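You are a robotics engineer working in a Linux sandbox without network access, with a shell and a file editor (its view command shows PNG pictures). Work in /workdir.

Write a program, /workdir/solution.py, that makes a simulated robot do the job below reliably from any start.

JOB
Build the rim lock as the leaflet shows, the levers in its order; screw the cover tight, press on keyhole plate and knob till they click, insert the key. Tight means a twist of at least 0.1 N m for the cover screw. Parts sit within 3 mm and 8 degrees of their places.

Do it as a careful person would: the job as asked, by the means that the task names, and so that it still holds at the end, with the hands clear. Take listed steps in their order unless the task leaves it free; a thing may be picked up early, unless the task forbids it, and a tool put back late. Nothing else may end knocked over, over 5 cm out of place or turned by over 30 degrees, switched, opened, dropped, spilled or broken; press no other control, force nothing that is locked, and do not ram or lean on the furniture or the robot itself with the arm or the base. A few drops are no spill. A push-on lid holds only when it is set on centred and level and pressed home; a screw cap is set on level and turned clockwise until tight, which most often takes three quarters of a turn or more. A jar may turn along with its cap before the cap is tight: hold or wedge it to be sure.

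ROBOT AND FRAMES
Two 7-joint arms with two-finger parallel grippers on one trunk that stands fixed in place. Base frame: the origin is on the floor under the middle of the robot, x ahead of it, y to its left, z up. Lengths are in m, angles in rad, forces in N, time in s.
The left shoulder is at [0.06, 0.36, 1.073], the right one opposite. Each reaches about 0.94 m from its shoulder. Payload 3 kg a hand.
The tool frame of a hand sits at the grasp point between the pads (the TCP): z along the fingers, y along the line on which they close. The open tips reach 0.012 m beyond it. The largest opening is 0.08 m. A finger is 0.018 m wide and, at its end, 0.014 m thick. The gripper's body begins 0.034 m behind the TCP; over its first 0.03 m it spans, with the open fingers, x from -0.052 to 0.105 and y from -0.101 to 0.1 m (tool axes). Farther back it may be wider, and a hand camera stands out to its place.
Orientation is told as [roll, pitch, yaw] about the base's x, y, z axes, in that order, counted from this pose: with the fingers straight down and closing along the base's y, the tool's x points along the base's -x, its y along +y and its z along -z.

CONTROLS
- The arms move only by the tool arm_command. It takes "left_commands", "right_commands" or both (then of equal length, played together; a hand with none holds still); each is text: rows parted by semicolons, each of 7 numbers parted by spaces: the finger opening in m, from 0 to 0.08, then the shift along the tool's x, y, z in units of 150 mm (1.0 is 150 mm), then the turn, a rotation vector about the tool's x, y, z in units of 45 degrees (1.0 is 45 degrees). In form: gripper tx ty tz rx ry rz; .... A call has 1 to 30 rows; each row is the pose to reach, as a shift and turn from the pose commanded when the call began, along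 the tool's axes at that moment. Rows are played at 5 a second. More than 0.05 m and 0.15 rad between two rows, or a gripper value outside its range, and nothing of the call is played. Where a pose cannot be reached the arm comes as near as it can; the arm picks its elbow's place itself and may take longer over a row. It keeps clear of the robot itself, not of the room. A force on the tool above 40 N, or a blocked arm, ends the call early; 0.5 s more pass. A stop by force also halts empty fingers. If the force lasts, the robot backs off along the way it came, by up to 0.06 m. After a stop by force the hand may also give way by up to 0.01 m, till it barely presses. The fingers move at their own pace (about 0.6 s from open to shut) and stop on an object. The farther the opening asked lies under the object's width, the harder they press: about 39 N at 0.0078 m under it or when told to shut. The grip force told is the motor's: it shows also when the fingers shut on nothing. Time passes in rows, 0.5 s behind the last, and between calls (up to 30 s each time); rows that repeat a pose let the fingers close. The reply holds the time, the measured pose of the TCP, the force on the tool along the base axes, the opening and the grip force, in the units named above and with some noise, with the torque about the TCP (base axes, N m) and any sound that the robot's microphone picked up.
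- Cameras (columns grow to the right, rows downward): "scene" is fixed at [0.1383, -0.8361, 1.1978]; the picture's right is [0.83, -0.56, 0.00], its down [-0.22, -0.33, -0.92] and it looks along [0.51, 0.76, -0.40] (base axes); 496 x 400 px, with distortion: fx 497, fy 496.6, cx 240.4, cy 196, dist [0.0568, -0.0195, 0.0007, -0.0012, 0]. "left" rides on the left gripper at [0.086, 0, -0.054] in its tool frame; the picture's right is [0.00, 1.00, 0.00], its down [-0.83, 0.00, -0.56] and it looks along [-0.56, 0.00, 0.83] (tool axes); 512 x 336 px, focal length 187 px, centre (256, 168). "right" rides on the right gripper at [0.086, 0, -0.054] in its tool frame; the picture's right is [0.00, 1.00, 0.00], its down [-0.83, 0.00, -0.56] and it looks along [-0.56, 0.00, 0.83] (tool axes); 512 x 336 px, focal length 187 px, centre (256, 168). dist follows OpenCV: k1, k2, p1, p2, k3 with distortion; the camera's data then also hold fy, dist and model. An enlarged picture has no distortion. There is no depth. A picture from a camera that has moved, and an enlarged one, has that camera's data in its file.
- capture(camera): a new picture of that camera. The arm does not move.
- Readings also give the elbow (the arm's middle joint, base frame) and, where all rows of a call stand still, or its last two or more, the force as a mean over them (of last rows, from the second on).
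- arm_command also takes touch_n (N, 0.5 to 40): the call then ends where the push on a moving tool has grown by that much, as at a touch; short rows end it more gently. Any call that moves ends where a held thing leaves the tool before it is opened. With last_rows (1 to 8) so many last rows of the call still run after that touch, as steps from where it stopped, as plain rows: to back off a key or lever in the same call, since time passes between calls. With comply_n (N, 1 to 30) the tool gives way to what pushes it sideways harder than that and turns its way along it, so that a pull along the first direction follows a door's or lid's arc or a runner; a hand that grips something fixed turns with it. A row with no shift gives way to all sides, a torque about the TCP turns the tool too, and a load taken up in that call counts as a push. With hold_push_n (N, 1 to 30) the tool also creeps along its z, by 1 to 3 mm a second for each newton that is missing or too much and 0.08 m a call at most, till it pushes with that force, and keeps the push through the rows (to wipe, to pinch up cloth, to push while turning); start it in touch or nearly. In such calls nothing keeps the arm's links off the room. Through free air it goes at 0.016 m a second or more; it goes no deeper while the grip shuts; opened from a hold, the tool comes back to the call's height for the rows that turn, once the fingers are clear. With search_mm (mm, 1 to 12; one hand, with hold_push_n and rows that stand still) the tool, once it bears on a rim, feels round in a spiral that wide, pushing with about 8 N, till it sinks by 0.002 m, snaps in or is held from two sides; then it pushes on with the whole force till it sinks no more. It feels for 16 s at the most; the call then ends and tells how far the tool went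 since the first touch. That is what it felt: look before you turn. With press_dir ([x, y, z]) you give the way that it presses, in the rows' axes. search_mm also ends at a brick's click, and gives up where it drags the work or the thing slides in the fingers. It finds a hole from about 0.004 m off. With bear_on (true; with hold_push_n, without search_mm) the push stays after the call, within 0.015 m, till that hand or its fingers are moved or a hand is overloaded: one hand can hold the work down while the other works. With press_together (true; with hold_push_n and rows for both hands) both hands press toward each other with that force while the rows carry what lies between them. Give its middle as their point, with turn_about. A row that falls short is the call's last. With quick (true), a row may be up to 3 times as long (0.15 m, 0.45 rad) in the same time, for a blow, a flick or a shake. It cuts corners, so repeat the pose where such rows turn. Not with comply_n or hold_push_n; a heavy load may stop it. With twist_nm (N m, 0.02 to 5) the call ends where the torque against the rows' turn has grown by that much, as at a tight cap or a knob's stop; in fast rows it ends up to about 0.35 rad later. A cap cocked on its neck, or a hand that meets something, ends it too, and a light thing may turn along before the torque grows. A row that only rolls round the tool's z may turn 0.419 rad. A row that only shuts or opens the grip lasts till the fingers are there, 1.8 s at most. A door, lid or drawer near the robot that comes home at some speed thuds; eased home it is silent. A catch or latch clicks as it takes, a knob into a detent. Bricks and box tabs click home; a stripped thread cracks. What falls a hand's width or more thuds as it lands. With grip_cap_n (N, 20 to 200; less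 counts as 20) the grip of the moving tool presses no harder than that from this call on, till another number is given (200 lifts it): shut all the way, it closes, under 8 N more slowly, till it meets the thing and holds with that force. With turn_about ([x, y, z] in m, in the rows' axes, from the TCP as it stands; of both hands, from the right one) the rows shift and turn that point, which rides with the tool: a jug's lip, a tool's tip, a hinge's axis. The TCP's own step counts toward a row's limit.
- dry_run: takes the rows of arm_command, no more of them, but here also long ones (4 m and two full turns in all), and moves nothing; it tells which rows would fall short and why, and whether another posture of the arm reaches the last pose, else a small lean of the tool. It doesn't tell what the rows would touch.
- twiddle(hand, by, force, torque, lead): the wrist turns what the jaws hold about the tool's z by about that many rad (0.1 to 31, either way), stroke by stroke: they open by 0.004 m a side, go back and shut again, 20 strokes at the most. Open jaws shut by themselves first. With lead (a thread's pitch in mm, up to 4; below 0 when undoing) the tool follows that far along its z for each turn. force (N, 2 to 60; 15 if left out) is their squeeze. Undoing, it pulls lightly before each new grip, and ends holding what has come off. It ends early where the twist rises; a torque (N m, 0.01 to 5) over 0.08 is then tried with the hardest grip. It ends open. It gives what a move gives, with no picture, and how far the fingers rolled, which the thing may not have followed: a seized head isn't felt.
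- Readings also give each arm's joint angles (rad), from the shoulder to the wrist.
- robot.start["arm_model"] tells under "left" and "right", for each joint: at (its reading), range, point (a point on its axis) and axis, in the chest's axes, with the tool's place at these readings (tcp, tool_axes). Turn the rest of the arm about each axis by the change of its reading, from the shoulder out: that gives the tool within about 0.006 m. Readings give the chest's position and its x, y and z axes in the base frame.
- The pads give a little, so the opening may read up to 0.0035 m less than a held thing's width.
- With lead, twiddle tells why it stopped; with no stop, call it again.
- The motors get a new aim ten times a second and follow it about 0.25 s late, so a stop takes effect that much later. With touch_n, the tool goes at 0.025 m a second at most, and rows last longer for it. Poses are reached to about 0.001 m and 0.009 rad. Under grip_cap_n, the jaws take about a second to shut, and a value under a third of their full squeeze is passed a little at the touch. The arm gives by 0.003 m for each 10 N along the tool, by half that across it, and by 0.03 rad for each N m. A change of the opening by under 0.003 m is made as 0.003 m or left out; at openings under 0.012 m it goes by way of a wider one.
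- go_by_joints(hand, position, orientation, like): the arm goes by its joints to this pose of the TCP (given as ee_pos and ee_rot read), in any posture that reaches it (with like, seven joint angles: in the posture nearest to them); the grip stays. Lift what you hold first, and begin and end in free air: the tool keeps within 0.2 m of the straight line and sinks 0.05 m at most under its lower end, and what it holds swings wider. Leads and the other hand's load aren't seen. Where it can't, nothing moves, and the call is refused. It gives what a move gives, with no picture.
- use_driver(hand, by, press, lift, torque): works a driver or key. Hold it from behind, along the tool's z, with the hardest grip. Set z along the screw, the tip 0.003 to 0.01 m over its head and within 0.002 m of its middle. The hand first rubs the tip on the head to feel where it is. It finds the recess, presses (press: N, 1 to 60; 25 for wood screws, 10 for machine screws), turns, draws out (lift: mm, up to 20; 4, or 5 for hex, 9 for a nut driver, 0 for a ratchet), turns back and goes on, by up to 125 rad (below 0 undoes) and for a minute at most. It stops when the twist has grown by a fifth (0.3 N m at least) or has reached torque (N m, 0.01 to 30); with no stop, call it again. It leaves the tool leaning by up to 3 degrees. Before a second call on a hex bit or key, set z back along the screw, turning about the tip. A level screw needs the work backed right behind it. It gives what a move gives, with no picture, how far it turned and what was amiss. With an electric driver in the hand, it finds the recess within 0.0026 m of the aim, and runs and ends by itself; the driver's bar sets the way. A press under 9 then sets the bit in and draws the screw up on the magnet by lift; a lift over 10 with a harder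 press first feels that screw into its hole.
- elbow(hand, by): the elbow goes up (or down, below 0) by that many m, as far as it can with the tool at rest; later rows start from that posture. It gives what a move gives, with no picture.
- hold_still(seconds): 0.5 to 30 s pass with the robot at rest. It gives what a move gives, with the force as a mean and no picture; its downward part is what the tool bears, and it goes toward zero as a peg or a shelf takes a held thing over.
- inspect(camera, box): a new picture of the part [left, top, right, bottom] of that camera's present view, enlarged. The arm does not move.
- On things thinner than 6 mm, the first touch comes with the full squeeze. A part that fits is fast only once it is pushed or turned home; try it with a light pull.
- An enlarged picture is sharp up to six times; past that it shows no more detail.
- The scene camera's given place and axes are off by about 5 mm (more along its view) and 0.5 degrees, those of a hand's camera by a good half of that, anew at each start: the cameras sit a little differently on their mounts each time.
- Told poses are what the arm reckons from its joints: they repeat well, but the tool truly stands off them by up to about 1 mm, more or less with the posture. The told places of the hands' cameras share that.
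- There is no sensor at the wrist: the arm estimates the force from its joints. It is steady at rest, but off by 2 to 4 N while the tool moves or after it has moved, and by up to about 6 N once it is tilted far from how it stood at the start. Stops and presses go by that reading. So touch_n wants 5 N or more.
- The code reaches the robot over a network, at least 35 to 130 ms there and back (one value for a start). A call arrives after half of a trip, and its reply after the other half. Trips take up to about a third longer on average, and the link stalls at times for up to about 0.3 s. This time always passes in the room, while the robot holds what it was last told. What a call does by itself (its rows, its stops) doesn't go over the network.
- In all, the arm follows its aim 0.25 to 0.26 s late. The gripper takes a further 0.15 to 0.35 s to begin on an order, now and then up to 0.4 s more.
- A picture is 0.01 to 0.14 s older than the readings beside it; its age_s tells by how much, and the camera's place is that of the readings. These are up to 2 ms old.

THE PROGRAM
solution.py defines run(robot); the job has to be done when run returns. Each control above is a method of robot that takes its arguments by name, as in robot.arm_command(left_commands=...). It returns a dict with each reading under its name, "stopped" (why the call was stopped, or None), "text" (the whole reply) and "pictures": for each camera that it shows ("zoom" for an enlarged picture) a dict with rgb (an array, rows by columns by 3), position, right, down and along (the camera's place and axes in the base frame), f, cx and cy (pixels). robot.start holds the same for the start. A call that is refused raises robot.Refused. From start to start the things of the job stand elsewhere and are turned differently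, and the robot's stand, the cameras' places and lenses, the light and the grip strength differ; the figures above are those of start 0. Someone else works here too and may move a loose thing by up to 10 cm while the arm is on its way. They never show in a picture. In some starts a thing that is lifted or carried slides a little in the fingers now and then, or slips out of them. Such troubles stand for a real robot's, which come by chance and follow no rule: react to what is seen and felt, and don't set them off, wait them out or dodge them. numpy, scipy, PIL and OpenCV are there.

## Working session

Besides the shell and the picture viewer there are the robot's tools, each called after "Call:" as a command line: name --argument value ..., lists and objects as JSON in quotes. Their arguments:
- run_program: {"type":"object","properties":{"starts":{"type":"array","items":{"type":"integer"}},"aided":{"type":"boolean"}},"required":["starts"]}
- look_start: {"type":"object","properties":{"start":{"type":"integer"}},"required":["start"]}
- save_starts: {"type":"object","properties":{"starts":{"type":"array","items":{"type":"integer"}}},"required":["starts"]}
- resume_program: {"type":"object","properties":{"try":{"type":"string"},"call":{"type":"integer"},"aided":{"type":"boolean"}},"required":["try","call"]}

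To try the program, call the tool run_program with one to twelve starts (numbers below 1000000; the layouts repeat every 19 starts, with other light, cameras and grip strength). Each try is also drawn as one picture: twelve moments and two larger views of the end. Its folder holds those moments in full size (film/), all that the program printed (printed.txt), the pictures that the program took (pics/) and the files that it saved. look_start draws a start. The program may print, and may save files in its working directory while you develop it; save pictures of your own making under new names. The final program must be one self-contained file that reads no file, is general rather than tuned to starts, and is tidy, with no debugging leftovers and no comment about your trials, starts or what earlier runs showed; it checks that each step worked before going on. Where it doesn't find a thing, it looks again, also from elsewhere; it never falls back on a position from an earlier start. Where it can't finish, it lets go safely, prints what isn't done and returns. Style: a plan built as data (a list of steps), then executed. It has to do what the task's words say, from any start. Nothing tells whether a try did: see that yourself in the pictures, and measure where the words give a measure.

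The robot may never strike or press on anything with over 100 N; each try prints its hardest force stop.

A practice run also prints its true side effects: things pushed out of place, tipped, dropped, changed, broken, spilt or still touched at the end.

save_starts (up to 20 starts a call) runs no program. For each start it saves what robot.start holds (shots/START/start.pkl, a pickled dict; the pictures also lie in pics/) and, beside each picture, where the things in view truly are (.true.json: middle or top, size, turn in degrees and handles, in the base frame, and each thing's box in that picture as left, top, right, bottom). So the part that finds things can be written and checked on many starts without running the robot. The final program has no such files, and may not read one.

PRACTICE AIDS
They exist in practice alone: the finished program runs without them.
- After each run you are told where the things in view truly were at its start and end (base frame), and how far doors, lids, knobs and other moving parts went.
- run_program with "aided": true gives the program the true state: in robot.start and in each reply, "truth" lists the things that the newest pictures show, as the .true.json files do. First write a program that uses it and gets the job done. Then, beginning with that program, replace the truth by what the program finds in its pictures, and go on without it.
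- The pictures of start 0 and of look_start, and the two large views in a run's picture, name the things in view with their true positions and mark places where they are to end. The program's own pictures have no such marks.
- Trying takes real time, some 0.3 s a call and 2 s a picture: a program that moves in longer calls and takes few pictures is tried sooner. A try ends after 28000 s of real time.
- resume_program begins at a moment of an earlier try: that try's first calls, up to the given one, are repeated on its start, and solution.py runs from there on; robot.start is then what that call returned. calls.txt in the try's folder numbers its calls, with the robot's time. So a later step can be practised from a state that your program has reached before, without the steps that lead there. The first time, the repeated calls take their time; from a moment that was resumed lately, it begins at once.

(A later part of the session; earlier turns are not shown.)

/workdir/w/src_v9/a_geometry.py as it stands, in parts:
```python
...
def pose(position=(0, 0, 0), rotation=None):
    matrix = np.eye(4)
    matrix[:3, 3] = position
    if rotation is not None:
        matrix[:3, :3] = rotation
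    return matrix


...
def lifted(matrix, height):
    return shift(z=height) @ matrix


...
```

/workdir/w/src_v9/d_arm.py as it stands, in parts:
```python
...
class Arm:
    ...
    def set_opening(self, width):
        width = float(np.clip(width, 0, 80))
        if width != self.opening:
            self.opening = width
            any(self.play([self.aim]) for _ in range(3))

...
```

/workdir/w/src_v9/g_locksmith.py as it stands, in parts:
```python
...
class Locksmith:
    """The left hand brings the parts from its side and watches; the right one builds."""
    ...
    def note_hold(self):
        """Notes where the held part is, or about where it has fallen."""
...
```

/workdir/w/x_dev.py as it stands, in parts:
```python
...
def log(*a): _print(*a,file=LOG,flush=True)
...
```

```bash
cd /workdir; cat src/d_arm.py; cat src/e_bench.py
```

```text
from b_models import *
from c_vision import *

# ----------------------------------------------------------------------------
# One arm with its gripper and camera
# ----------------------------------------------------------------------------


class Arm:
    """`aim` is the commanded pose and `pose` the one read back; both are the TCP's."""

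    LONGEST = 714.0
    WRIST, STROKE = (-105.0, 200.0), 240.0
    VIEW = np.array([512, 336])
    FOCAL = 186.7

    def __init__(self, robot, side):
        self.robot, self.side = robot, side
        self.sign = 1 if side == "left" else -1
        self.shoulder = np.array([60.0, 360.0 * self.sign, 1073.0])
        self.parking = flat(580, 430 * self.sign, 930) @ DOWN
        self.correction, self.offset, self.clicks = np.eye(4), np.zeros(3), 0
        self.read(robot.start)
        self.aim, self.opening = self.pose, min(self.width, 80.0)

    def read(self, reply):
        angles = Rotation.from_euler("xyz", reply[f"{self.side}_ee_rot"])
        position = 1000 * np.array(reply[f"{self.side}_ee_pos"]) + self.offset
        self.pose = pose(position, angles.as_matrix()) @ DOWN
        self.width = 1000 * reply[f"{self.side}_gripper_width"]
        force = reply[f"{self.side}_wrist_force"]
        self.push, self.load = force[2], np.linalg.norm(force)
        self.text = reply.get("text", "")
        self.clicks += any(line.startswith("heard") and ("snap" in line or "click" in line)
                           for line in self.text.splitlines())
        return reply

    def order(self, control, **arguments):
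        """Calls one of the robot's controls; tells why it was stopped, if it was."""
        try:
            return self.read(control(**arguments))["stopped"]
        except self.robot.Refused as refusal:
            self.read(self.robot.hold_still(seconds=0.5))
            self.text = str(refusal)
            return self.text

    # -- reach

    def stretch(self, tool):
        """How far the wrist would be from the shoulder, for one pose or for many."""
        out = tool[..., :3, 3] - self.shoulder
        along = (out * tool[..., :3, 2]).sum(-1)
        return np.hypot(np.sqrt(np.abs((out * out).sum(-1) - along ** 2)) - 88, along - 207)

    def forearm(self, tool):
        """The way that the forearm would point, with the elbow up."""
        stretch = np.clip(self.stretch(tool), 300, self.LONGEST)
        dip = np.arccos((393 ** 2 + stretch ** 2 - 326 ** 2) / (2 * 393 * stretch))
        return unit(unit(tool[:3, 3] - 207 * tool[:3, 2] - self.shoulder) - (0, 0, np.tan(dip)))

    def roll(self, tool):
        """The hand's turn from the forearm's direction, counted within the wrist's range."""
        x, y, _ = self.forearm(tool) @ tool[:3, :3]
        middle = np.mean(self.WRIST)
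        return wrap(self.sign * np.degrees(np.arctan2(y, -x)) - middle) + middle

    def strain(self, tool):
        """How far the wrist would be turned from its handiest angle; a nearly straight arm counts too."""
        return abs(self.roll(tool) - 30) + 15 * max(self.stretch(tool) - self.LONGEST + 8, 0)

    def reaches(self, tool):
        """Whether the arm gets there, without flipping its wrist for a lean."""
        return (self.stretch(tool) < self.LONGEST and self.WRIST[0] < self.roll(tool) < self.WRIST[1]
                and abs(self.roll(tool) - self.roll(upright(tool))) < 60)

    # -- moving

    def way(self, start, end, step, angle=7.0):
        """Poses along a straight line; the hand turns the way that its wrist allows."""
        swing = wrap(yaw_of(upright(end)) - yaw_of(upright(start)))
        swing += 360 * round((-self.sign * (self.roll(end) - self.roll(start)) - swing) / 360)
        lean = to_vector(inverse(turn("z", swing) @ start) @ end)[3:]
        travel = end[:3, 3] - start[:3, 3]
        turning = abs(swing) + np.degrees(np.linalg.norm(lean))
        count = int(max(np.linalg.norm(travel) / step, turning / angle)) + 1
        poses = [pose(start[:3, 3] + share * travel,
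                      (turn("z", share * swing) @ start @ from_vector(np.r_[0, 0, 0, share * lean]))[:3, :3])
                 for share in np.arange(1, count + 1) / count]
        return [self.within_reach(between) for between in poses[:-1]] + [end]

    def within_reach(self, tool):
        inward = unit((self.shoulder - tool[:3, 3]) * (1, 1, 0))
        return pose(inward * max(self.stretch(tool) - self.LONGEST - 2, 0)) @ tool

    def play(self, poses, **options):
        """Plays the poses as rows; tells whether all of them were reached."""
        if np.linalg.norm((self.aim - self.pose)[:3, 3]) > 5 + 0.4 * self.load:
            self.aim = self.pose
        for first in range(0, len(poses), 20):
            batch = poses[first:first + 20]
            rows = (to_vector(inverse(self.aim) @ target) / np.repeat([150, np.pi / 4], 3) for target in batch)
            text = ";".join(" ".join(f"{value:.5f}" for value in (self.opening / 1000, *row)) for row in rows)
            stopped = self.order(self.robot.arm_command, **{f"{self.side}_commands": text}, **options)
            self.aim = batch[-1]
            if stopped or "out of reach" in self.text:
                self.aim = self.pose
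                return False
        return True

    def move(self, *targets, step=40.0, **options):
        poses, start = [], self.aim
        for target in targets:
            poses += self.way(start, target, step)
            start = target
        return self.play(poses + [start], **options)

    def take_bearings(self):
        """In free air, takes the position read back as the commanded one if the two have drifted apart."""
        if np.linalg.norm((self.aim - self.pose)[:3, 3]) > 1.2:
            self.aim = pose(self.pose[:3, 3], self.aim[:3, :3])

    def settle(self, target, within, tries=6):
        """Comes to the target from aside till it is met, since the joints ignore very small steps."""
        command = target
        for _ in range(tries):
            self.play([shift(2, 2, 4) @ command @ from_vector(np.r_[0, 0, 0, 0.008, 0.008, 0.015]), command, command])
            miss = (target - self.pose)[:3, 3]
            if np.hypot(*miss[:2]) < within:
                break
            command = pose(0.5 * miss) @ command

    def lower(self, depth, force=7.0):
        """Goes straight down by this depth, or till the push has grown by the force."""
        depths = np.linspace(0, depth, int(depth / 1.8) + 2)[1:]
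        self.play([lifted(self.aim, -down) for down in (*depths, depth)], touch_n=force)

    def wiggle(self):
        """Circles with a light push till what is held sinks off a rim, then goes down till it bears again."""
        start, height = self.aim, self.pose[2, 3]
        for nudge in arc(0, 0, 1.2, count=4):
            self.play(2 * [shift(*nudge, -1.8) @ start])
            if self.pose[2, 3] < height - 1:
                break
        else:
            self.play([lifted(start, -1.8), start, start])
        self.lower(4, 5)

    def press(self, over, force):
        """Pushes down till a click or this force, then lets up; keeps the TCP over the given pose."""
        start, clicks, idle = self.aim, self.clicks, self.push
        for _ in range(16):
            command = shift(*(over - self.pose)[:2, 3], -1.3) @ self.aim
            if not self.play([command, command]) or self.clicks > clicks or self.push - idle > force:
                break
        eased = pose((*over[:2, 3], self.pose[2, 3]), start[:3, :3])
        self.play([eased, eased])

    def spin(self, degrees):
        """Rolls the hand about its fingers, clockwise as seen from the wrist."""
        shares = np.linspace(0, 1, int(abs(degrees) / 22) + 2)[1:]
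        return self.play([self.aim @ turn("z", share * degrees) for share in shares])

    def roll_to(self, roll):
        return self.spin(self.sign * (roll - self.roll(self.aim)))

    def screw(self, width, turns):
        """Turns a head of this width that stands between the open fingers, stroke by stroke."""
        opening, start = self.opening, self.roll(self.aim)
        for _ in range(int(np.ceil(360 * turns / self.STROKE))):
            turned = (self.roll_to(np.mean(self.WRIST) + self.STROKE / 2) and self.grip(width)
                      and self.spin(self.STROKE))
            self.set_opening(opening)
            if not turned:
                break
        self.roll_to(start)

    def drive(self, turns, twist):
        """Works the held screwdriver; tells whether the screw has stopped it by this twist (N m)."""
        stopped = self.order(self.robot.use_driver, hand=self.side, by=float(2 * np.pi * turns), press=10, lift=4,
                             torque=twist)
        self.aim = self.pose
        return "twist has grown" in (stopped or "")

    def unwind(self):
        """Rises, then parks by the joints, in a posture like the one at the start."""
        self.move(self.within_reach(lifted(self.aim, max(self.parking[2, 3] - self.aim[2, 3], 0))))
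        self.order(self.robot.go_by_joints, hand=self.side, position=(self.parking[:3, 3] / 1000).tolist(),
                   orientation=[0, 0, 0], like=list(map(float, self.robot.start[f"{self.side}_joint angles"])))
        self.aim = self.pose

    def grip(self, width):
        """Shuts the fingers; tells whether they hold something of this width."""
        self.set_opening(0)
        return abs(self.width - width) < 3.5

    def set_opening(self, width):
        width = float(np.clip(width, 0, 80))
        if width != self.opening:
            self.opening = width
            any(self.play([self.aim]) for _ in range(3))

    # -- looking

    def camera(self):
        return self.pose @ MOUNT @ self.correction

    def window(self, points):
        """The part of the camera's view (left, top, right, bottom) that holds these points."""
        local = apply(inverse(self.camera()), points)
        pixels = self.VIEW / 2 + self.FOCAL * local[:, :2] / np.maximum(local[:, 2:], 10)
        return np.r_[np.clip(pixels.min(0), 0, self.VIEW), np.clip(pixels.max(0), 0, self.VIEW)]

    def enlarged(self, window):
        share = np.clip(((window[2:] - window[:2]) / self.VIEW).max(), 1 / 6, 1)
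        size = np.ceil(share * self.VIEW)
        corner = np.clip(np.round((window[:2] + window[2:] - size) / 2), 0, self.VIEW - size)
        reply = self.robot.inspect(camera=self.side, box=[int(v) for v in (*corner, *(corner + size))])
        return reply["pictures"]["zoom"]

    def picture(self, data):
        """The picture; the arm's poses are shifted to agree with its camera's told place."""
        picture = Picture(data, self.correction)
        picture.tool = picture.told @ inverse(MOUNT)
        change = picture.tool[:3, 3] - self.pose[:3, 3]
        self.offset, self.aim, self.pose = self.offset + change, pose(change) @ self.aim, picture.tool
        picture.blockers = fingers_at(picture.tool, self.width)
        return picture

    def look(self, points, margin=4.0):
        """One enlarged picture that holds these points."""
        around = np.vstack([points + margin * np.array(way) for way in np.vstack([np.eye(3), -np.eye(3)])])
        return self.picture(self.enlarged(self.window(around)))

    def panorama(self, points, zoom):
        """One picture of these points, put together from enlarged ones."""
        window = self.window(points)
        corner, size = np.floor(window[:2]), np.ceil(window[2:] - window[:2])
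        data = self.robot.capture(camera=self.side)["pictures"][self.side]
        whole = dict(data, f=zoom * data["f"], cx=zoom * (data["cx"] - corner[0]),
                     cy=zoom * (data["cy"] - corner[1]))
        extent = tuple(int(v) for v in zoom * size)
        blurred = resampled(data, whole, extent)[0]
        rgb, tile = blurred.copy(), self.VIEW / zoom
        counts = np.ceil((size - 4) / (tile - 4)).astype(int)
        for x in np.linspace(0, max(size[0] - tile[0], 0), counts[0]):
            for y in np.linspace(0, max(size[1] - tile[1], 0), counts[1]):
                start = corner + (x, y)
                piece, covered = resampled(self.enlarged(np.r_[start, start + tile]), whole, extent)
                gain = np.median((blurred[covered] + 1) / (piece[covered] + 1), axis=0)
                rgb[covered] = gain * piece[covered]
        return self.picture(dict(whole, rgb=np.clip(rgb, 0, 255).astype(np.uint8)))

    def calibrate(self):
        """Finds how the camera sits on its mount from its view of the open fingers."""
        self.correction, pictures = np.eye(4), []
        for _, place in fingers_at(self.pose, self.width):
            picture = self.look(apply(place, FINGER.corners[FINGER.corners[:, 2] > -10]), margin=7)
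            finger = inverse(self.pose) @ place
            picture.camera, picture.blockers = MOUNT, []
            pictures.append((picture, finger))
        pair = Shape.joined([(FINGER, finger) for _, finger in pictures])
        pictures = [picture for picture, _ in pictures]
        guesses = best_guesses(pictures, pair, [np.eye(4)], grid((9, 1), (9, 1), (9, 1)), 0.7)
        fit = best_fit(pictures, pair, guesses, [5, 5, 5, 0.4, 0.4, 0.4])
        self.correction = inverse(MOUNT) @ inverse(fit.pose) @ MOUNT
        return fit.share > 0.7
from d_arm import *

# ----------------------------------------------------------------------------
# What is known of the things on the bench, and which grasps that leaves
# ----------------------------------------------------------------------------


class Setback(Exception):
    """Something did not go as planned; the step starts again, after a search for what is `missing`."""

    def __init__(self, reason, missing=None):
        super().__init__(reason)
        self.missing = missing


class Relief:
    """A height map of the table and the bodies on it, each widened by the margin, or narrowed."""

    CORNER, EXTENT, STEP = np.array([450.0, -750.0]), np.array([750.0, 1500.0]), 0.05

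    def __init__(self, bodies, margin):
        self.cell = max(0.2, margin / 4)
        self.heights = np.zeros((self.EXTENT / self.cell).astype(int), np.uint16)
        brush = 1 + int(2 * margin / self.cell)
        solids = [apply(place, solid) for shape, place in bodies for solid in shape.volumes]
        for solid in sorted(solids, key=lambda corners: corners[:, 2].max()):
            outline = cv2.convexHull(np.ascontiguousarray(self.cells(solid)[:, ::-1]))
            top = int(max(solid[:, 2].max() - TABLE, 0) / self.STEP)
            cv2.fillConvexPoly(self.heights, outline, top)
            cv2.polylines(self.heights, [outline], True, top, max(brush, 1))
        if margin < 0:
            self.heights = cv2.erode(self.heights, np.ones((-brush, -brush), np.uint8))

    def cells(self, points):
        return np.rint((points[..., :2] - self.CORNER) / self.cell).astype(np.int32)

    def clearance(self, points):
        """How far the points could sink before one of them touches."""
        cells = np.clip(self.cells(points), 0, np.array(self.heights.shape) - 1)
        return (points[..., 2] - TABLE - self.STEP * self.heights[cells[..., 0], cells[..., 1]]).min(-1)

    def settled(self, shape, place, way=(0, 0, 1)):
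        """The pose moved along the way till the shape rests on what is under it; None if it can't lie there."""
        gaps = self.clearance(apply(place, shape.points)[:, None, None] + at_height(arc(0, 0, 1, count=4), 0)[:, None])
        gaps = gaps.max(1)
        near = gaps[gaps > -5]
        if len(near) < 0.7 * len(gaps) or near.min() > 6:
            return None
        return pose(-near.min() * np.divide(way, way[2])) @ place


@dataclass
class Grasp:
    """`tool` is the tool's pose in the part's frame; the part goes from `source` to `target`."""
    grip: Grip
    tool: np.ndarray
    source: np.ndarray
    target: np.ndarray
    opening: float

    def lean(self):
        return tilt_of(self.tool @ DOWN)

    def is_under(self, tool):
        """Whether a hand in this pose is turned about as the grasp needs it."""
        return np.abs(to_vector(inverse(tool) @ self.source @ self.tool)[3:]).max() < 0.2


class Bench:
    """`loose` holds poses in the base frame, `built` the poses of fitted parts in the case."""

    def __init__(self):
        self.loose, self.built = {}, {}

    def pose(self, name):
        return self.loose["case"] @ self.built[name] if name in self.built else self.loose[name]

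    def kind(self, name):
        return CLOSED_CASE if name == "case" and "cover" in self.built else KINDS[name]

    def carrier_of(self, name):
        """The rack, the tray or the case, if this thing rests on one of them."""
        if name in self.built:
            return "case"
        middle = apply(self.loose[name], KINDS[name].shape.middle)
        for carrier in ("rack", "tray"):
            if carrier in self.loose and 5 < self.loose[name][2, 3] - TABLE < 18:
                below = apply(inverse(self.loose[carrier]), [middle]) * (1, 1, 0) + (0, 0, 1)
                if KINDS[carrier].shape.contains(below)[0]:
                    return carrier
        return None

    def load_of(self, name):
        """The things that ride on this one."""
        return [part for part in (*self.loose, *self.built) if self.carrier_of(part) == name]

    def put(self, name, place):
        """Notes a thing's new pose; what rides on it goes along."""
        for part in set(self.load_of(name)) & set(self.loose):
            self.loose[part] = place @ inverse(self.loose[name]) @ self.loose[part]
        self.loose[name] = place

    def bodies(self, *without):
        return [(KINDS[name].shape, self.pose(name))
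                for name in (*self.loose, *self.built) if name not in without]

    def ground_of(self, name):
        """The relief of all that this thing might lie on."""
        return Relief(self.bodies(name, *self.load_of(name)), 0.0)


class Planner:
    """Finds grasps of one part that the arms reach and the other things leave room for."""

    FRONT, MIDDLE = 575.0, flat(680, 20, TABLE)
    RELEASE = 2.4
    ROOMY, TIGHT, BRUSHING = 1.5, 0.0, -1.0
    COSTS = {ROOMY: 0, TIGHT: 10, BRUSHING: 100}

    def __init__(self, bench, name):
        self.bench, self.name = bench, name
        self.kind, others = KINDS[name], bench.bodies(name)
        self.relief = lru_cache(maxsize=None)(lambda margin: Relief(others, margin))

    def has_room(self, arm, tool, openings, margin):
        """Whether the hand can come straight down to this pose."""
        least = 0.2 if margin > 0 else -0.6
        return (arm.reaches(tool) and arm.reaches(lifted(tool, 60))
                and all(self.relief(margin).clearance(apply(tool, finger_points(opening))) > least
                        for opening in openings)
                and self.relief(3.0).clearance(apply(tool, PALM_SKIN)) > 2.5)

    def lies_free(self, place):
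        """Whether the part could lie in this pose on the bare table."""
        points = apply(place, self.kind.shape.points)
        return self.relief(3.0).clearance(points) > -1.5 and points[:, 0].min() > self.FRONT - 15

    def easiest(self, arm, place, tool, openings, margin):
        """Among the part's alike poses, the handiest that leaves the hand room."""
        places = sorted(self.kind.alike(place), key=lambda alike: arm.strain(alike @ tool))
        return next((alike for alike in places if self.has_room(arm, alike @ tool, openings, margin)), None)

    def holds(self, arm, place, grips):
        """The ways to hold the part as (grip, tool pose, margin), the plainest first."""
        ranked = []
        for rank, grip in enumerate(grips):
            for flip, lean in product((0, 180), grip.leans):
                tool = grip.tool(flip, lean)
                strain = min(arm.strain(alike @ tool) for alike in self.kind.alike(place)[::3])
                cost = 8 * rank / max(len(grips) - 1, 1) + max(lean, -2.5 * lean) + strain / 15
                ranked += [(cost + extra, grip, tool, margin) for margin, extra in self.COSTS.items()]
        return [row[1:] for row in sorted(ranked, key=lambda row: row[0])]

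    def grasps(self, arm, source, target, grips=None):
        """The grasps with which this arm can take the part from source to target; None is anywhere."""
        if grips is None:
            grips = self.kind.grips if source is None else self.kind.grips_at(source)
        place = next(place for place in (target, source, self.MIDDLE) if place is not None)
        for grip, tool, margin in self.holds(arm, place, grips):
            end = None
            if target is not None:
                end = self.easiest(arm, target, tool, [grip.width, grip.width + self.RELEASE], margin)
                if end is None:
                    continue
            if source is None:
                yield Grasp(grip, tool, None, end, grip.width + 12)
                continue
            for gap in (12, 7, 4) if margin > 0 else (7, 4, self.RELEASE):
                start = self.easiest(arm, source, tool, [grip.width, grip.width + gap], margin)
                if start is not None:
                    yield Grasp(grip, tool, start, end, grip.width + gap)
                    break

    def suits(self, grasp, rest):
        """Whether a hand that holds the part so could leave it on a bare table in this resting pose."""
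        if tilt_of(rest @ grasp.tool @ DOWN) > 37:
            return False
        fingers, palm = (apply(grasp.tool, points) for points in (finger_points(grasp.grip.width + 3), PALM_SKIN))
        return (apply(rest, fingers)[:, 2].min() > 0.3 and apply(rest, palm)[:, 2].min() > 2.6
                and not self.kind.shape.hides(fingers, 1e4 * rest[2, :3]).any())

    def free_place(self, rest, *holds):
        """A pose on the bare table with much room round it, which is good for each (arm, grasp) of the holds."""
        relief, shape = self.relief(3.0), self.kind.shape
        room = relief.cell * cv2.distanceTransform((relief.heights == 0).astype(np.uint8), cv2.DIST_L2, 3)
        outline, shifts = shape.points[::1 + len(shape.points) // 80], grid((100, 10), (200, 10))
        moves, ranked = np.array([pose(move) for move in shifts]), []
        for yaw in range(-180, 180, 15):
            place = self.MIDDLE @ turn("z", yaw) @ shift(*-apply(rest, shape.middle)[:2]) @ rest
            points = apply(place, outline) + shifts[:, None]
            cells = relief.cells(points)
            gaps = np.minimum(room[cells[..., 0], cells[..., 1]], points[..., 0] - self.FRONT).min(1)
            good = np.flatnonzero(gaps > 3)
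            for arm, grasp in holds:
                good = good[arm.stretch(moves[good] @ place @ grasp.tool) < arm.LONGEST]
                good = good[relief.clearance(apply(place @ grasp.tool, PALM_SKIN[::16]) + shifts[good, None]) > 2.5]
            merits = np.minimum(gaps, 30) - 0.05 * np.linalg.norm(shifts, axis=1) - 0.03 * abs(wrap(yaw + 90))
            ranked += [(merits[i], moves[i] @ place) for i in good[np.argsort(-merits[good])[:15]]]
        for _, place in sorted(ranked, key=lambda row: -row[0]):
            places = [self.easiest(arm, place, grasp.tool, [grasp.grip.width + 12], self.ROOMY) for arm, grasp in holds]
            if all(place is not None for place in places):
                return places[0]
        return None

    def suited(self, arm, source, target, lying, rests):
        """Grasps on the part as it is `lying` that suit the resting poses: a few for each way the pads face."""
        faced = Counter()
        for grasp in chain(*(self.grasps(arm, source, target, self.kind.grips_at(lying, spare))
                             for spare in (False, True))):
            facing = tuple(np.rint(grasp.tool[:3, 1]))
            if faced[facing] < 2 and all(self.suits(grasp, rest) for rest in rests):
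                faced[facing] += 1
                yield grasp

    def hand_over(self, giver, taker, source, target, rest):
        """A grasp with which one arm lays the part in a resting pose where the other can take it further.

        That is to the target; a part that can stand is only stood upright if it rests on its side.
        """
        if not is_toppled(rest):
            taking = (replace(grasp, tool=inverse(rest) @ grasp.tool) for grasp in self.grasps(taker, None, target)
                      if self.kind.stands and self.suits(grasp, pose()))
        elif self.kind.stands:
            taking = self.suited(taker, None, None, rest, [rest, self.kind.righted(rest)])
        else:
            taking = self.suited(taker, None, target, rest, [rest])
        taking = list(islice(taking, 2))
        rests = [self.kind.grounded(source), rest] if is_toppled(source) else [rest]
        for grasp in self.suited(giver, source, None, source, rests) if taking else ():
            for other in taking:
                grasp.target = self.free_place(rest, (giver, grasp), (taker, other))
                if grasp.target is not None:
                    return grasp
        return None

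    def slide(self, arm, distance):
        """A grasp that slides the thing toward the arm, by as much of the distance as there is room for."""
        source = self.bench.pose(self.name)
        relief = Relief(self.bench.bodies(self.name, *self.bench.load_of(self.name)), 4.0)
        toward = pose(unit((arm.shoulder - apply(source, self.kind.shape.middle)) * (1, 1, 0)))
        moves = sorted(product(np.arange(distance, 0, -4.0), (0, 12, -12, 25, -25, 45, -45)),
                       key=lambda move: -move[0] * np.cos(np.radians(move[1])))
        grasps = list(islice(self.grasps(arm, source, None, self.kind.handles), 12))
        for (length, angle), grasp in product(moves, grasps):
            points = apply(source, np.vstack([self.kind.shape.points + (0, 0, 1.5),
                                              apply(grasp.tool, finger_points(grasp.opening)[::4])]))
            move = length * (turn("z", angle) @ toward)[:3, 3]
            if all(relief.clearance(points + share * move) > 0 for share in (1, 0.75, 0.5, 0.25)):
                grasp.target = pose(move) @ source
                return grasp
        return None

    def drag(self, arm):
        """For a hemmed-in part: a pose of the shut fingers on top of it, and the shift that frees it best."""
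        source, shape, relief = self.bench.pose(self.name), self.kind.shape, self.relief(0.0)
        points, top = apply(source, shape.points), Relief([(shape, source)], 0.0)
        spots = apply(source, shape.middle + np.array(sorted(grid((12, 6), (6, 3)), key=np.linalg.norm)))
        tools = [flat(*spot, yaw_of(source) + yaw) @ DOWN for spot in spots for yaw in range(0, 360, 45)]
        tools = [lifted(tool, -top.clearance(apply(tool, finger_points(0)))) for tool in tools]
        grips, least = self.kind.grips_at(source) + self.kind.grips_at(source, True), relief.clearance(points) - 1
        best, most = None, 0
        for length, angle in product(range(6, 37, 6), range(0, 360, 15)):
            way = np.outer((0, 0.25, 0.5, 0.75, 1), apply(turn("z", yaw_of(source) + angle), (length, 0, 0)))
            if (relief.clearance(points + way[:, None]) > min(least, -1)).all():
                room = len(list(islice(self.grasps(arm, pose(way[-1]) @ source, None, grips), 60)))
                tool = next((tool for tool in tools if room > most and all(
                    self.has_room(arm, pose(move) @ tool, [0], self.ROOMY) for move in way)), None)
                if tool is not None:
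                    best, most = (tool, way[-1]), room
                if most == 60:
                    break
        return best
```

```bash
cd /workdir; cat > w/x_drop.py <<'EOF'
import random
_bo=Locksmith.bring_over; DROPPED=set()
def bring_over(s,hover):
    name=s.held
    if name.endswith('lever') and name not in DROPPED and len(DROPPED)<3 and len([n for n in s.bench.built if n.endswith('lever')]) in (0,2,4):
        DROPPED.add(name); rnd=random.Random(int(1e4*s.robot.start['right_ee_pos'][0])+len(DROPPED))
        back=(s.right.aim-hover)[:3,3]*(1,1,0); d=rnd.uniform(8,60)
        goal=lifted(pose(back*d/np.linalg.norm(back))@hover,8)
        _bo(s,goal); log('DROPTEST',name,round(d))
        s.right.set_opening(s.right.width+14); s.right.set_opening(0); s.right.width=0; s.note_hold()
    _bo(s,hover)
Locksmith.bring_over=bring_over
EOF
python3 dev.py 15 skip=4-7,9 w/x_drop.py; grep -n "LEVERS *=" src/b_models.py
```

```text
2506 lines
```

```bash
cd /workdir; grep -n "LEVERS" src/*.py | head; sed -n 1,400p src/b_models.py
```

```text
src/f_lookout.py:8:LEVERS = [f"{colour} lever" for colour in LEVER_COLOURS]
src/f_lookout.py:78:            wanted += LEVERS
src/f_lookout.py:79:            if LEVERS[0] not in self.bench.loose:
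src/f_lookout.py:90:        if len(places) >= len(LEVERS):
src/f_lookout.py:91:            samples = [colour_at(picture, apply(place, PAINTED)) for place in places[:len(LEVERS)]]
src/f_lookout.py:113:        if name not in LEVERS:
src/f_lookout.py:118:        tints = np.array([tint_of(colour_at(picture, paint)), *(self.tints[lever] for lever in LEVERS)])
src/f_lookout.py:121:        return len(paint) > 10 and name == LEVERS[np.linalg.norm(hues[1:] - hues[0], axis=1).argmin()]
src/f_lookout.py:140:                 if other != name and KINDS[other] is kind and (other in self.bench.loose or name not in LEVERS)]
src/h_plan.py:33:      for level in range(len(LEVERS))),
from a_geometry import *

# ----------------------------------------------------------------------------
# The hand
# ----------------------------------------------------------------------------

DOWN = pose(rotation=np.diag([-1.0, 1.0, -1.0]))
MOUNT = shift(86.1, 0, -53.6) @ turn("y", -34.21) @ turn("z", 90)
TIP_REACH, TIP_HALF, TIP_RADIUS = 12.2, 8.8, 4.45


def make_finger():
    """A finger in the tool's axes; y counts outward from its pad, which has crossed grooves."""
    def slab(outline, y, side):
        return np.c_[side * outline[:, 0], np.full(len(outline), y), outline[:, 1]]

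    def tip(x, z):
        corner = arc(TIP_HALF - TIP_RADIUS, TIP_REACH - TIP_RADIUS, TIP_RADIUS, 0, 90, 5)
        return np.vstack([[(x, z), (TIP_HALF, z)], corner, [(x, TIP_REACH)]])

    solids = []
    for side in (-1, 1):
        solids.append(np.vstack([slab(tip(2.16, 5.68), 0.06, side), slab(tip(0, 3.52), 1.6, side)]))
        solids.append(np.vstack([slab(rectangle(2.16, TIP_HALF, -5.33, 1.36), 0.06, side),
                                 slab(rectangle(0, TIP_HALF, -5.33, 3.52), 1.6, side)]))
    for z, depths in ((-5.33, (1.6, 9.65)), (-5.82, (9.65, 14.45))):
        solids.append(np.vstack([slab(tip(0, z), y, side) for y in depths for side in (-1, 1)]))
    solids.append(np.vstack([at_height(rectangle(-9.06, 9.06, 8.16, 15.62), -5.82),
                             at_height(rectangle(-10.46, 10.46, 18.52, 26.4), -24)]))
    return Shape(solids)


def make_palm():
    """The gripper's body with the box on its back, the camera on its stalk, and the wrist."""
    def across(outline, half):
        return np.array([(x, y, z) for x, z in outline for y in (-half, half)], float)

    body = [box(-18, 18, -95, 95, -40, -34), box(-21, 21, -101, 101, -60, -40), box(-32, 32, -104, 104, -105, -90)]
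    return Shape([np.vstack(body), box(-52, -20, -17, 17, -86, -44), lathe(0, 0, [(50, -150), (50, -100)]),
                  across([(92, -45), (73, -59), (92, -84), (111, -70)], 14),
                  across([(80, -62), (85, -75), (30, -105), (25, -92)], 8)], spacing=2.0)


FINGER = make_finger()
PALM = make_palm()
FINGER_SKIN = Shape([box(-TIP_HALF, TIP_HALF, 0, 14.45, -5.8, TIP_REACH), FINGER.volumes[-1]]).skin(1.6)
PALM_SKIN = PALM.skin(4.0)


def fingers_at(tool, width):
    return [(FINGER, tool @ turn("z", side) @ shift(y=width / 2)) for side in (0, 180)]


@lru_cache(maxsize=64)
def finger_points(width):
    return np.vstack([apply(place, FINGER_SKIN) for _, place in fingers_at(np.eye(4), width)])


# ----------------------------------------------------------------------------
# The lock's parts and what they lie on; each has its origin in its underside
# ----------------------------------------------------------------------------

TABLE = 740.0
FLOOR, RIM, LID = 3.0, 24.0, 27.0
PIVOT, HUB, KEYWAY = (-22, -14), (-50, 38), (10, -38)
SCREW_POSTS = ((52, -41), (-62, -40))


def pin(x, y, radius, z0, z1, taper=1.8):
    return lathe(x, y, [(radius, z0), (radius, z1 - taper), (radius - taper / 2.1, z1)], 16)


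def keyhole(x, y):
    return np.vstack([arc(x, y, 3.55, -55, 235, 16), [(x - 2.05, y - 13), (x + 2.05, y - 13)]])


def make_case():
    walls = [(-78, -75, -56, 56), (-75, 75, -56, -53), (-75, 21.4, 53, 56), (30.6, 75, 53, 56),
             (75, 78, -56, -26.6), (75, 78, -1.4, 11.4), (75, 78, 32.6, 56)]
    solids = [box(-78, 78, -56, 56, 0, FLOOR), box(21.4, 30.6, 53, 56, FLOOR, 8),
              box(-45, -42, 16, 28, FLOOR, 10)]
    solids += [box(*wall, FLOOR, RIM) for wall in walls]
    solids += [pin(*at, 2.8, FLOOR, 30, 2.0) for at in (PIVOT, (62, 44))]
    solids += [pin(14, y, 2, FLOOR, 12) for y in (15.5, 28.5)]
    solids += [pin(*arc(*HUB, 11.4, angle, angle, 1)[0], 2, FLOOR, 9) for angle in (45, 135, 215, 325)]
    solids += [lathe(*at, [(6.5, FLOOR), (6.5, RIM)]) for at in SCREW_POSTS]
    solids += [box(x - 1.4, x + 1.4, y - 1.2, y + 1.2, FLOOR, 8)
               for x in (-39.5, -17.5) for y in (16.25, 27.75)]
    holes = [(arc(*at, 2.5), RIM) for at in SCREW_POSTS] + [(arc(*KEYWAY, 3.5), FLOOR)]
    return Shape(solids, [loop(at_height(*hole)) for hole in holes], spacing=1.5)


def make_follower():
    return Shape([lathe(0, 0, [(9, 0), (9, 20)]), box(-4, 4, -20, -7, 0, 8), pin(0, -16, 2, 8, 17)],
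                 opening(rectangle(-4.3, 4.3, -4.3, 4.3), 0, 20))


def make_latch():
    head = [(50, -10), (80, -10), (89, 7), (89, 10), (50, 10)]
    return Shape([box(-14, 50, -4, 4, 0, 8), prism(head, 0, 19), box(69.6, 74.4, 10, 14.8, 0, 19),
                  pin(-8, 0, 2, 8, 17)])


def make_snib():
    return Shape([box(-8, 8, -10, -2, 0, 19.8), box(-4.2, 4.2, -2, 2, 6, 19.8),
                  soft_box(-8.2, 8.2, 2, 10, 0, 20, 1.8)])


def make_spring():
    """The coil as a tube along x."""
    lying = shift(z=4) @ turn("y", 90)
    rims = [(apply(lying, rim), apply(turn("y", 90), facing)) for rim, facing in opening(arc(0, 0, 2.95), -13, 13)]
    return Shape([apply(lying, lathe(0, 0, [(3.9, -13), (3.9, 13)]))], rims, spacing=0.7)


def make_bolt():
    return Shape([box(-42, 48, -9, 9, 0, 3), box(48, 78, -12, 12, 0, 20), pin(14, 0, 2.15, 3, 20)],
                 opening(rectangle(-38, -18.9, -3.1, 3.1), 0, 3))


def make_link():
    return Shape([prism(np.vstack([arc(21, 0, 6, -90, 90, 9), arc(-21, 0, 6, 90, 270, 9)]), 0, 4)],
                 opening(arc(21, 0, 2.5, count=16), 0, 4) + opening(arc(-21, 0, 2.5, count=16), 0, 4))


def make_lever():
    heel = np.vstack([arc(0, 0, 8, 108, 252, 9), [(14, -13), (25, -13), (25, 13), (14, 13)]])
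    toe = [(39, -13), (52, -13), (62, -8.5), (62, 9), (57, 13), (39, 13)]
    holes = (arc(0, 0, 3.1, count=16), rectangle(33.3, 38.7, -3.1, 3.1), rectangle(47.1, 53, -3.1, 3.1))
    return Shape([prism(heel, 0, 3), box(25, 39, -10, 13, 0, 3), prism(toe, 0, 3)],
                 [rim for hole in holes for rim in opening(hole, 0, 3)]
                 + [loop(at_height([(6, -9.7), (6, 9.7)], 3)), loop(at_height([(25, -13), (25, 13)], 3))])


def make_cover():
    holes = [arc(*at, 3.3) for at in (PIVOT, (62, 44), *SCREW_POSTS)] + [arc(*HUB, 6.55), keyhole(*KEYWAY)]
    return Shape([prism(rounded(-78, 78, -56, 56, 1.5, 3), 0, 3), soft_box(-14, 34, -3.4, 10.1, 1, 13.4, 2)]
                 + [pin(KEYWAY[0] + x, KEYWAY[1], 1.5, 3, 6.5, 1.2) for x in (-9, 9)],
                 [rim for hole in holes for rim in opening(hole, 0, 3)], spacing=1.5)


def make_screw():
    return Shape([lathe(0, 0, [(1.5, 0), (2.95, 1.5), (2.95, 11)]), lathe(0, 0, [(5.5, 11), (5.5, 13.7), (4.38, 15)])],
                 [loop(at_height(arc(0, 0, 3.1), 15))], spacing=0.7)


def make_plate():
    holes = (keyhole(0, 0), arc(-9, 0, 1.95, count=12), arc(9, 0, 1.95, count=12))
    return Shape([prism(rounded(-14, 14, -17, 11, 8), 0, 6)],
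                 [rim for hole in holes for rim in opening(hole, 0, 6)])


def make_rose():
    return Shape([lathe(0, 0, [(17, 0), (17, 6.2), (14.5, 8.2), (10, 9)], 32)], opening(arc(0, 0, 6.15), 0, 9))


def make_key():
    def standing(outline, x):
        return np.c_[np.full(len(outline), x), outline]

    bow = np.vstack([standing(arc(0, 63, 13), x) for x in (-2.25, 2.25)])
    return Shape([lathe(0, 0, [(2.85, 0), (2.85, 52)], 16), bow, box(-1.5, 1.5, -11.7, -2, 5, 19.8)],
                 [loop(standing(arc(0, 64, 7), 2.25 * side), (side, 0.0, 0.0)) for side in (-1, 1)])


def make_knob():
    angles = np.radians([-70, -55, -40, -27, -13, 0, 13, 27, 40, 55, 70, 85])
    radii = 23 * np.cos(angles) ** np.where(angles > 0, 0.8, 0.93)
    heights = 29.65 + np.where(angles > 0, 14.3, 13.5) * np.sin(angles)
    return Shape([lathe(0, 0, [(9.45, 0), (9.45, 18)]), lathe(0, 0, [(9.4, 14), (12.5, 18)]),
                  lathe(0, 0, zip(radii, heights), 32)], spacing=1.5)


def make_rack():
    solids = [box(-55, 55, -218.5, 71, 0, 8), box(-50, 50, -140, -104, 8, 30), box(-50, 50, -194, -170, 8, 20)]
    cradle = [box(x - 28, x - 24, y + 42.4, y + 45.6, 8, 20) for x in (-10, 10) for y in (-6.1, 6.1)]
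    props = [box(-23, -17, -9, 9, 8, 15.5), box(17, 23, -9, 9, 8, 15.5), box(16, 52, -68, -40, 8, 15.5),
             box(-34, -26, -58, -50, 8, 20)]
    return Shape(solids, blanks=cradle + props, spacing=2.0)


def make_tray():
    rails = [box(x - 2, x + 2, -76, 76, 8, 15.5) for x in (-76, -28, 28, 76)]
    return Shape([box(-102, 102, -85, 85, 0, 8)], blanks=rails, spacing=2.0)


def make_screwdriver():
    """It stands on its tip; its colour changes at three bands."""
    profiles = ([(0.6, 0), (3, 3.2), (3, 106)], [(4, 102), (9.5, 103.3), (12.3, 106.3), (13.2, 111), (11.8, 125)],
                [(11.6, 119), (15, 143), (15.9, 156), (16.2, 195), (14.7, 199.5), (10.5, 202.8), (3, 204.5)])
    ring = np.vstack([arc(0, 0, 1), (1, 0)])
    bands = [(at_height(radius * ring, z), at_height(ring, 0))
             for radius, z in ((3.02, 15.5), (12.7, 126.5), (16.2, 188.3))]
    return Shape([lathe(0, 0, profile) for profile in profiles], bands, spacing=1.5)


LEANING = turn("y", 30) @ turn("z", -90) @ turn("x", 90)
LEVER_ICONS = ((120, 257, 0), (187, 257, 0), (-147.7, 169.3, 0), (-80.7, 169.3, 0), (-13.7, 169.3, 0))


def make_leaflet():
    """The sheet as it leans; LEANING maps its face (x to the right, y upward) to its foot."""
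    strips = [apply(LEANING, box(-210, 210, y, y + 9, -4, -0.2)) for y in range(-4, 297, 9)]
    frames = [rectangle(-210, 210, -4.5, 297), rectangle(-201, 201, 3.7, 265.7), rectangle(-201, 201, 90.5, 178.5),
              rectangle(-134, 134, 90.5, 265.7), rectangle(-67, 67, 3.7, 265.7)]
    lines = [loop(apply(LEANING, at_height(frame, 0)), LEANING[:3, 2]) for frame in frames]
    return Shape(lines=lines, blanks=strips, spacing=3.0)


def up_to(degrees, step=3):
    return range(-degrees, degrees + 1, step)


@dataclass
class Grip:
    """Where the pads go on a part that lies in the pose `rest`.

    They close along the direction `across` (degrees), reach down to the height `tips` and are
    centred on (x, y) at the height `level`; the hand takes one of the `leans`.
    On a thin part they `sink` so much deeper, unless they meet what it lies on.
    """
    x: float
    y: float
    across: float
    width: float
    tips: float
    level: float
    leans: tuple = up_to(21)
    round: bool = False
    sink: float = 0.0
    rest: np.ndarray = field(default_factory=pose)

    def tool(self, flip, lean):
        """The tool's pose in the part's frame; it leans about the closing direction, camera up."""
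        angle, depth = np.radians(max(abs(lean), 1e-6)), self.level - self.tips
        chord = min(2 * TIP_HALF / np.cos(angle), 2 * depth / np.sin(2 * angle))
        side = 1 if lean >= 0 else -1
        corner = side * (chord / 2 - depth * np.tan(angle))
        return (inverse(self.rest) @ flat(self.x, self.y, self.tips, self.across - 90 + flip) @ DOWN
                @ shift(x=-corner) @ turn("y", lean) @ shift(side * TIP_HALF, 0, -TIP_REACH))

    def toppled(self, rest):
        """The like grips on the part as it lies in another pose."""
        change = rest @ inverse(self.rest)
        closing = (change @ turn("z", self.across))[:3, 0]
        if self.round and tilt_of(rest) < 160:
            closing = unit(np.cross(rest[:3, 2], (0, 0, 1)))
        if abs(closing[2]) > 0.3:
            return []
        across, grips = np.degrees(np.arctan2(closing[1], closing[0])), []
        for rise in (0, 2, 4):
            x, y, level = apply(change, (self.x, self.y, self.level + rise))
            grips += [Grip(x, y, across, self.width, tips, level, range(-42, 13, 3), self.round, rest=rest)
                      for tips in sorted({max(level - depth, 0.6) for depth in (9, 7, 5)})]
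        return grips


@dataclass
class Kind:
    """A kind of thing, carried by its `grips` or else by its `spares`, and slid by its `handles`.

    It looks alike every `period` degrees of yaw (0: at any yaw). It may topple onto its `sides`,
    given as (tilt, spin); from a tilt of `tips_back` it falls onto its base, if it `stands` at all.
    A `vague` shape lets false poses score that much more than the true one.
    """
    shape: Shape
    period: float = 360.0
    grips: tuple = ()
    handles: tuple = ()
    sides: tuple = ()
    spares: tuple = ()
    shows_yaw: bool = True
    stands: bool = True
    tips_back: float = 25.0
    vague: float = 0.0

    def height(self):
        return self.shape.corners[:, 2].max()

    def grounded(self, place):
        return lifted(place, -self.shape.bottom(place))

    def rests(self):
        """The poses in which it may lie on the plane z = 0, the upright one first."""
        return [pose(), *(self.grounded(turn("x", tilt) @ turn("z", spin)) for tilt, spin in self.sides)]

    def righted(self, place):
        """The nearest pose on the plane z = 0 from which the toppled thing falls onto its base."""
        axis = unit(np.cross(place[2, :3], (0, 0, 1)))
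        return self.grounded(from_vector(np.r_[0, 0, 0, np.radians(self.tips_back) * axis]))

    def grips_at(self, place, spare=False):
        """The grips, or the spares, on the thing as it lies in this pose."""
        grips = self.spares if spare else self.grips
        if not is_toppled(place):
            return [grip for grip in grips if not is_toppled(grip.rest)]
        return [side for grip in grips for side in grip.toppled(self.grounded(place))]

    def alike(self, place):
        """The poses that are the same as this one."""
        return [place @ turn("z", yaw) for yaw in np.arange(0, 360, 360 if is_toppled(place) else self.period or 15)]

    def nearest(self, place, other):
        """Of the poses that are the same as this one, the one that is turned most like the other."""
        angle = yaw_of(inverse(place) @ other)
        return place @ turn("z", self.period * round(angle / self.period) if self.period else angle)


def round_pin(x, width, tips, level):
    return tuple(Grip(x, 0, across, width, tips, level, up_to(33), round=True) for across in range(0, 180, 15))


def end_to_end(x, height):
    """A grip on the top and the underside of a part that lies on its side."""
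    return Grip(x, -height / 2, 90, height, -7, 0, rest=turn("x", 90))


LEVER_COLOURS = ("red", "yellow", "green", "blue", "white")
LEVER = Kind(make_lever(), 360, (Grip(20, 0, 90, 26, 0.6, 3, up_to(6), sink=1.8),),
             spares=(*(Grip(x, 0, 90, 26, 0.6, 3, up_to(36, 6), sink=1.8) for x in (20, 46, 55)),
                     *(Grip(27, y, 0, 70, tips, 3, up_to(36, 6), sink=1.8) for tips in (0.6, 1.7) for y in (0, 7, -7))))
SCREW = Kind(make_screw(), 0, (Grip(0, 0, 0, 11, 11.4, 14, up_to(9), round=True, sink=1.5),),
             sides=((75, 0), (180, 0)), shows_yaw=False, stands=False)
DRIVER = Kind(make_screwdriver(), 0, (Grip(0, 0, 0, 25, 108, 117, round=True),
                                      Grip(0, 0, 0, 6, 78, 87, round=True)),
              sides=((86.4, 0),), shows_yaw=False, stands=False)
KINDS = {
    "case": Kind(make_case(), handles=tuple(Grip(x, -54.5, 90, 3, 12, 20) for x in (12, -8, -28))),
    "follower": Kind(make_follower(), 360, (Grip(0, 0, 0, 18, 9, 16, round=True),),
                     sides=((90, 75), (90, -75), (180, 0)),
                     spares=(*(Grip(0, 0, across, 18, 9, 16, round=True) for across in (45, 90, 135)),
                             Grip(0, -5.5, 90, 29, 2, 7), end_to_end(0, 20))),
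    "latch": Kind(make_latch(), 360, (Grip(69.5, 3.5, 0, 39, 9, 16),),
                  (Grip(69.5, 0, 0, 39, 8.7, 16, up_to(33)), *round_pin(-8, 4, 8.7, 16)), ((90, 0), (90, 172.6)),
                  (Grip(59, 0, 90, 20, 5, 12), Grip(40, 0, 90, 8, 0.6, 6), end_to_end(62, 19))),
    "snib": Kind(make_snib(), 360, (Grip(0, 0, 90, 20, 10, 16), Grip(0, -11, 0, 16, 10, 16)),
                 sides=((90, 0), (90, 90), (90, 180), (90, 270)), spares=(Grip(0, 0, 0, 16.4, 10, 16),)),
    "spring": Kind(make_spring(), 180, (Grip(0, 0, 90, 8, 1.5, 5.3, (-18, 18, 24)),), vague=0.1),
    "bolt": Kind(make_bolt(), 360, (Grip(63, 0, 0, 30, 6, 15),), round_pin(14, 4.3, 4.5, 15), ((90, 0), (90, 180)),
                 (Grip(58, 0, 90, 24, 6, 13), Grip(14, 0, 90, 4.3, 7, 14), end_to_end(58, 20))),
    "link": Kind(make_link(), 180, (Grip(0, 0, 90, 12, -1.5, 3, up_to(18)),
                                    Grip(0, 0, 90, 12, 0.6, 4, up_to(18), sink=1.5))),
    **{f"{colour} lever": LEVER for colour in LEVER_COLOURS},
    "cover": Kind(make_cover(), 360, (Grip(0, 3.35, 90, 13.5, 4, 10), Grip(10, 3.35, 0, 48, 4, 10))),
    "first screw": SCREW,
    "second screw": SCREW,
    "spindle": Kind(Shape([soft_box(-4, 4, -4, 4, 0, 50, 0.6)]), 90, (Grip(0, 0, 0, 8, 36, 43),),
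                    sides=((90, 0),), stands=False),
    "keyhole plate": Kind(make_plate(), 360, (Grip(0, 0, 0, 28, 1.2, 5, up_to(12)),
                                              Grip(0, -3, 90, 28, 1.2, 5, up_to(12)))),
    "rose": Kind(make_rose(), 0, (Grip(0, 0, 0, 34, 0.8, 5, up_to(12), round=True),), shows_yaw=False),
    "key": Kind(make_key(), 360, (Grip(0, 0, 0, 4.5, 54, 63),), sides=((90, 90), (90, 270)),
                spares=(Grip(0, 0, 90, 26, 54, 62),), stands=False),
    "knob": Kind(make_knob(), 90, (Grip(0, 0, 0, 46, 21.3, 30, round=True),), sides=((64, 0), (180, 0)),
                 shows_yaw=False, tips_back=0),
    "rack": Kind(make_rack(), handles=(Grip(0, -182, 90, 24, 11, 17),)),
    "tray": Kind(make_tray(), 180),
    "mat": Kind(Shape([box(-104, 104, -81, 81, 0, 3)], spacing=2.0), 180),
    "screwdriver": DRIVER,
    "leaflet": Kind(make_leaflet()),
}
CLOSED_CASE = Kind(Shape.joined([(KINDS["case"].shape, shift()), (KINDS["cover"].shape, shift(z=RIM))], 2.0))

RACK_PLACES = {
    "knob": flat(-30, -54, 8), "link": flat(0, 0, 16), "keyhole plate": flat(34, -50.8, 16),
    "snib": flat(30, 44.2, 8), "spring": flat(-26, 44, 15), "spindle": flat(-36.4, -122, 8),
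    "key": flat(36, -117.8, 8) @ turn("x", 3),
    "first screw": flat(36, -182, 9), "second screw": flat(-36, -182, 9),
}
```

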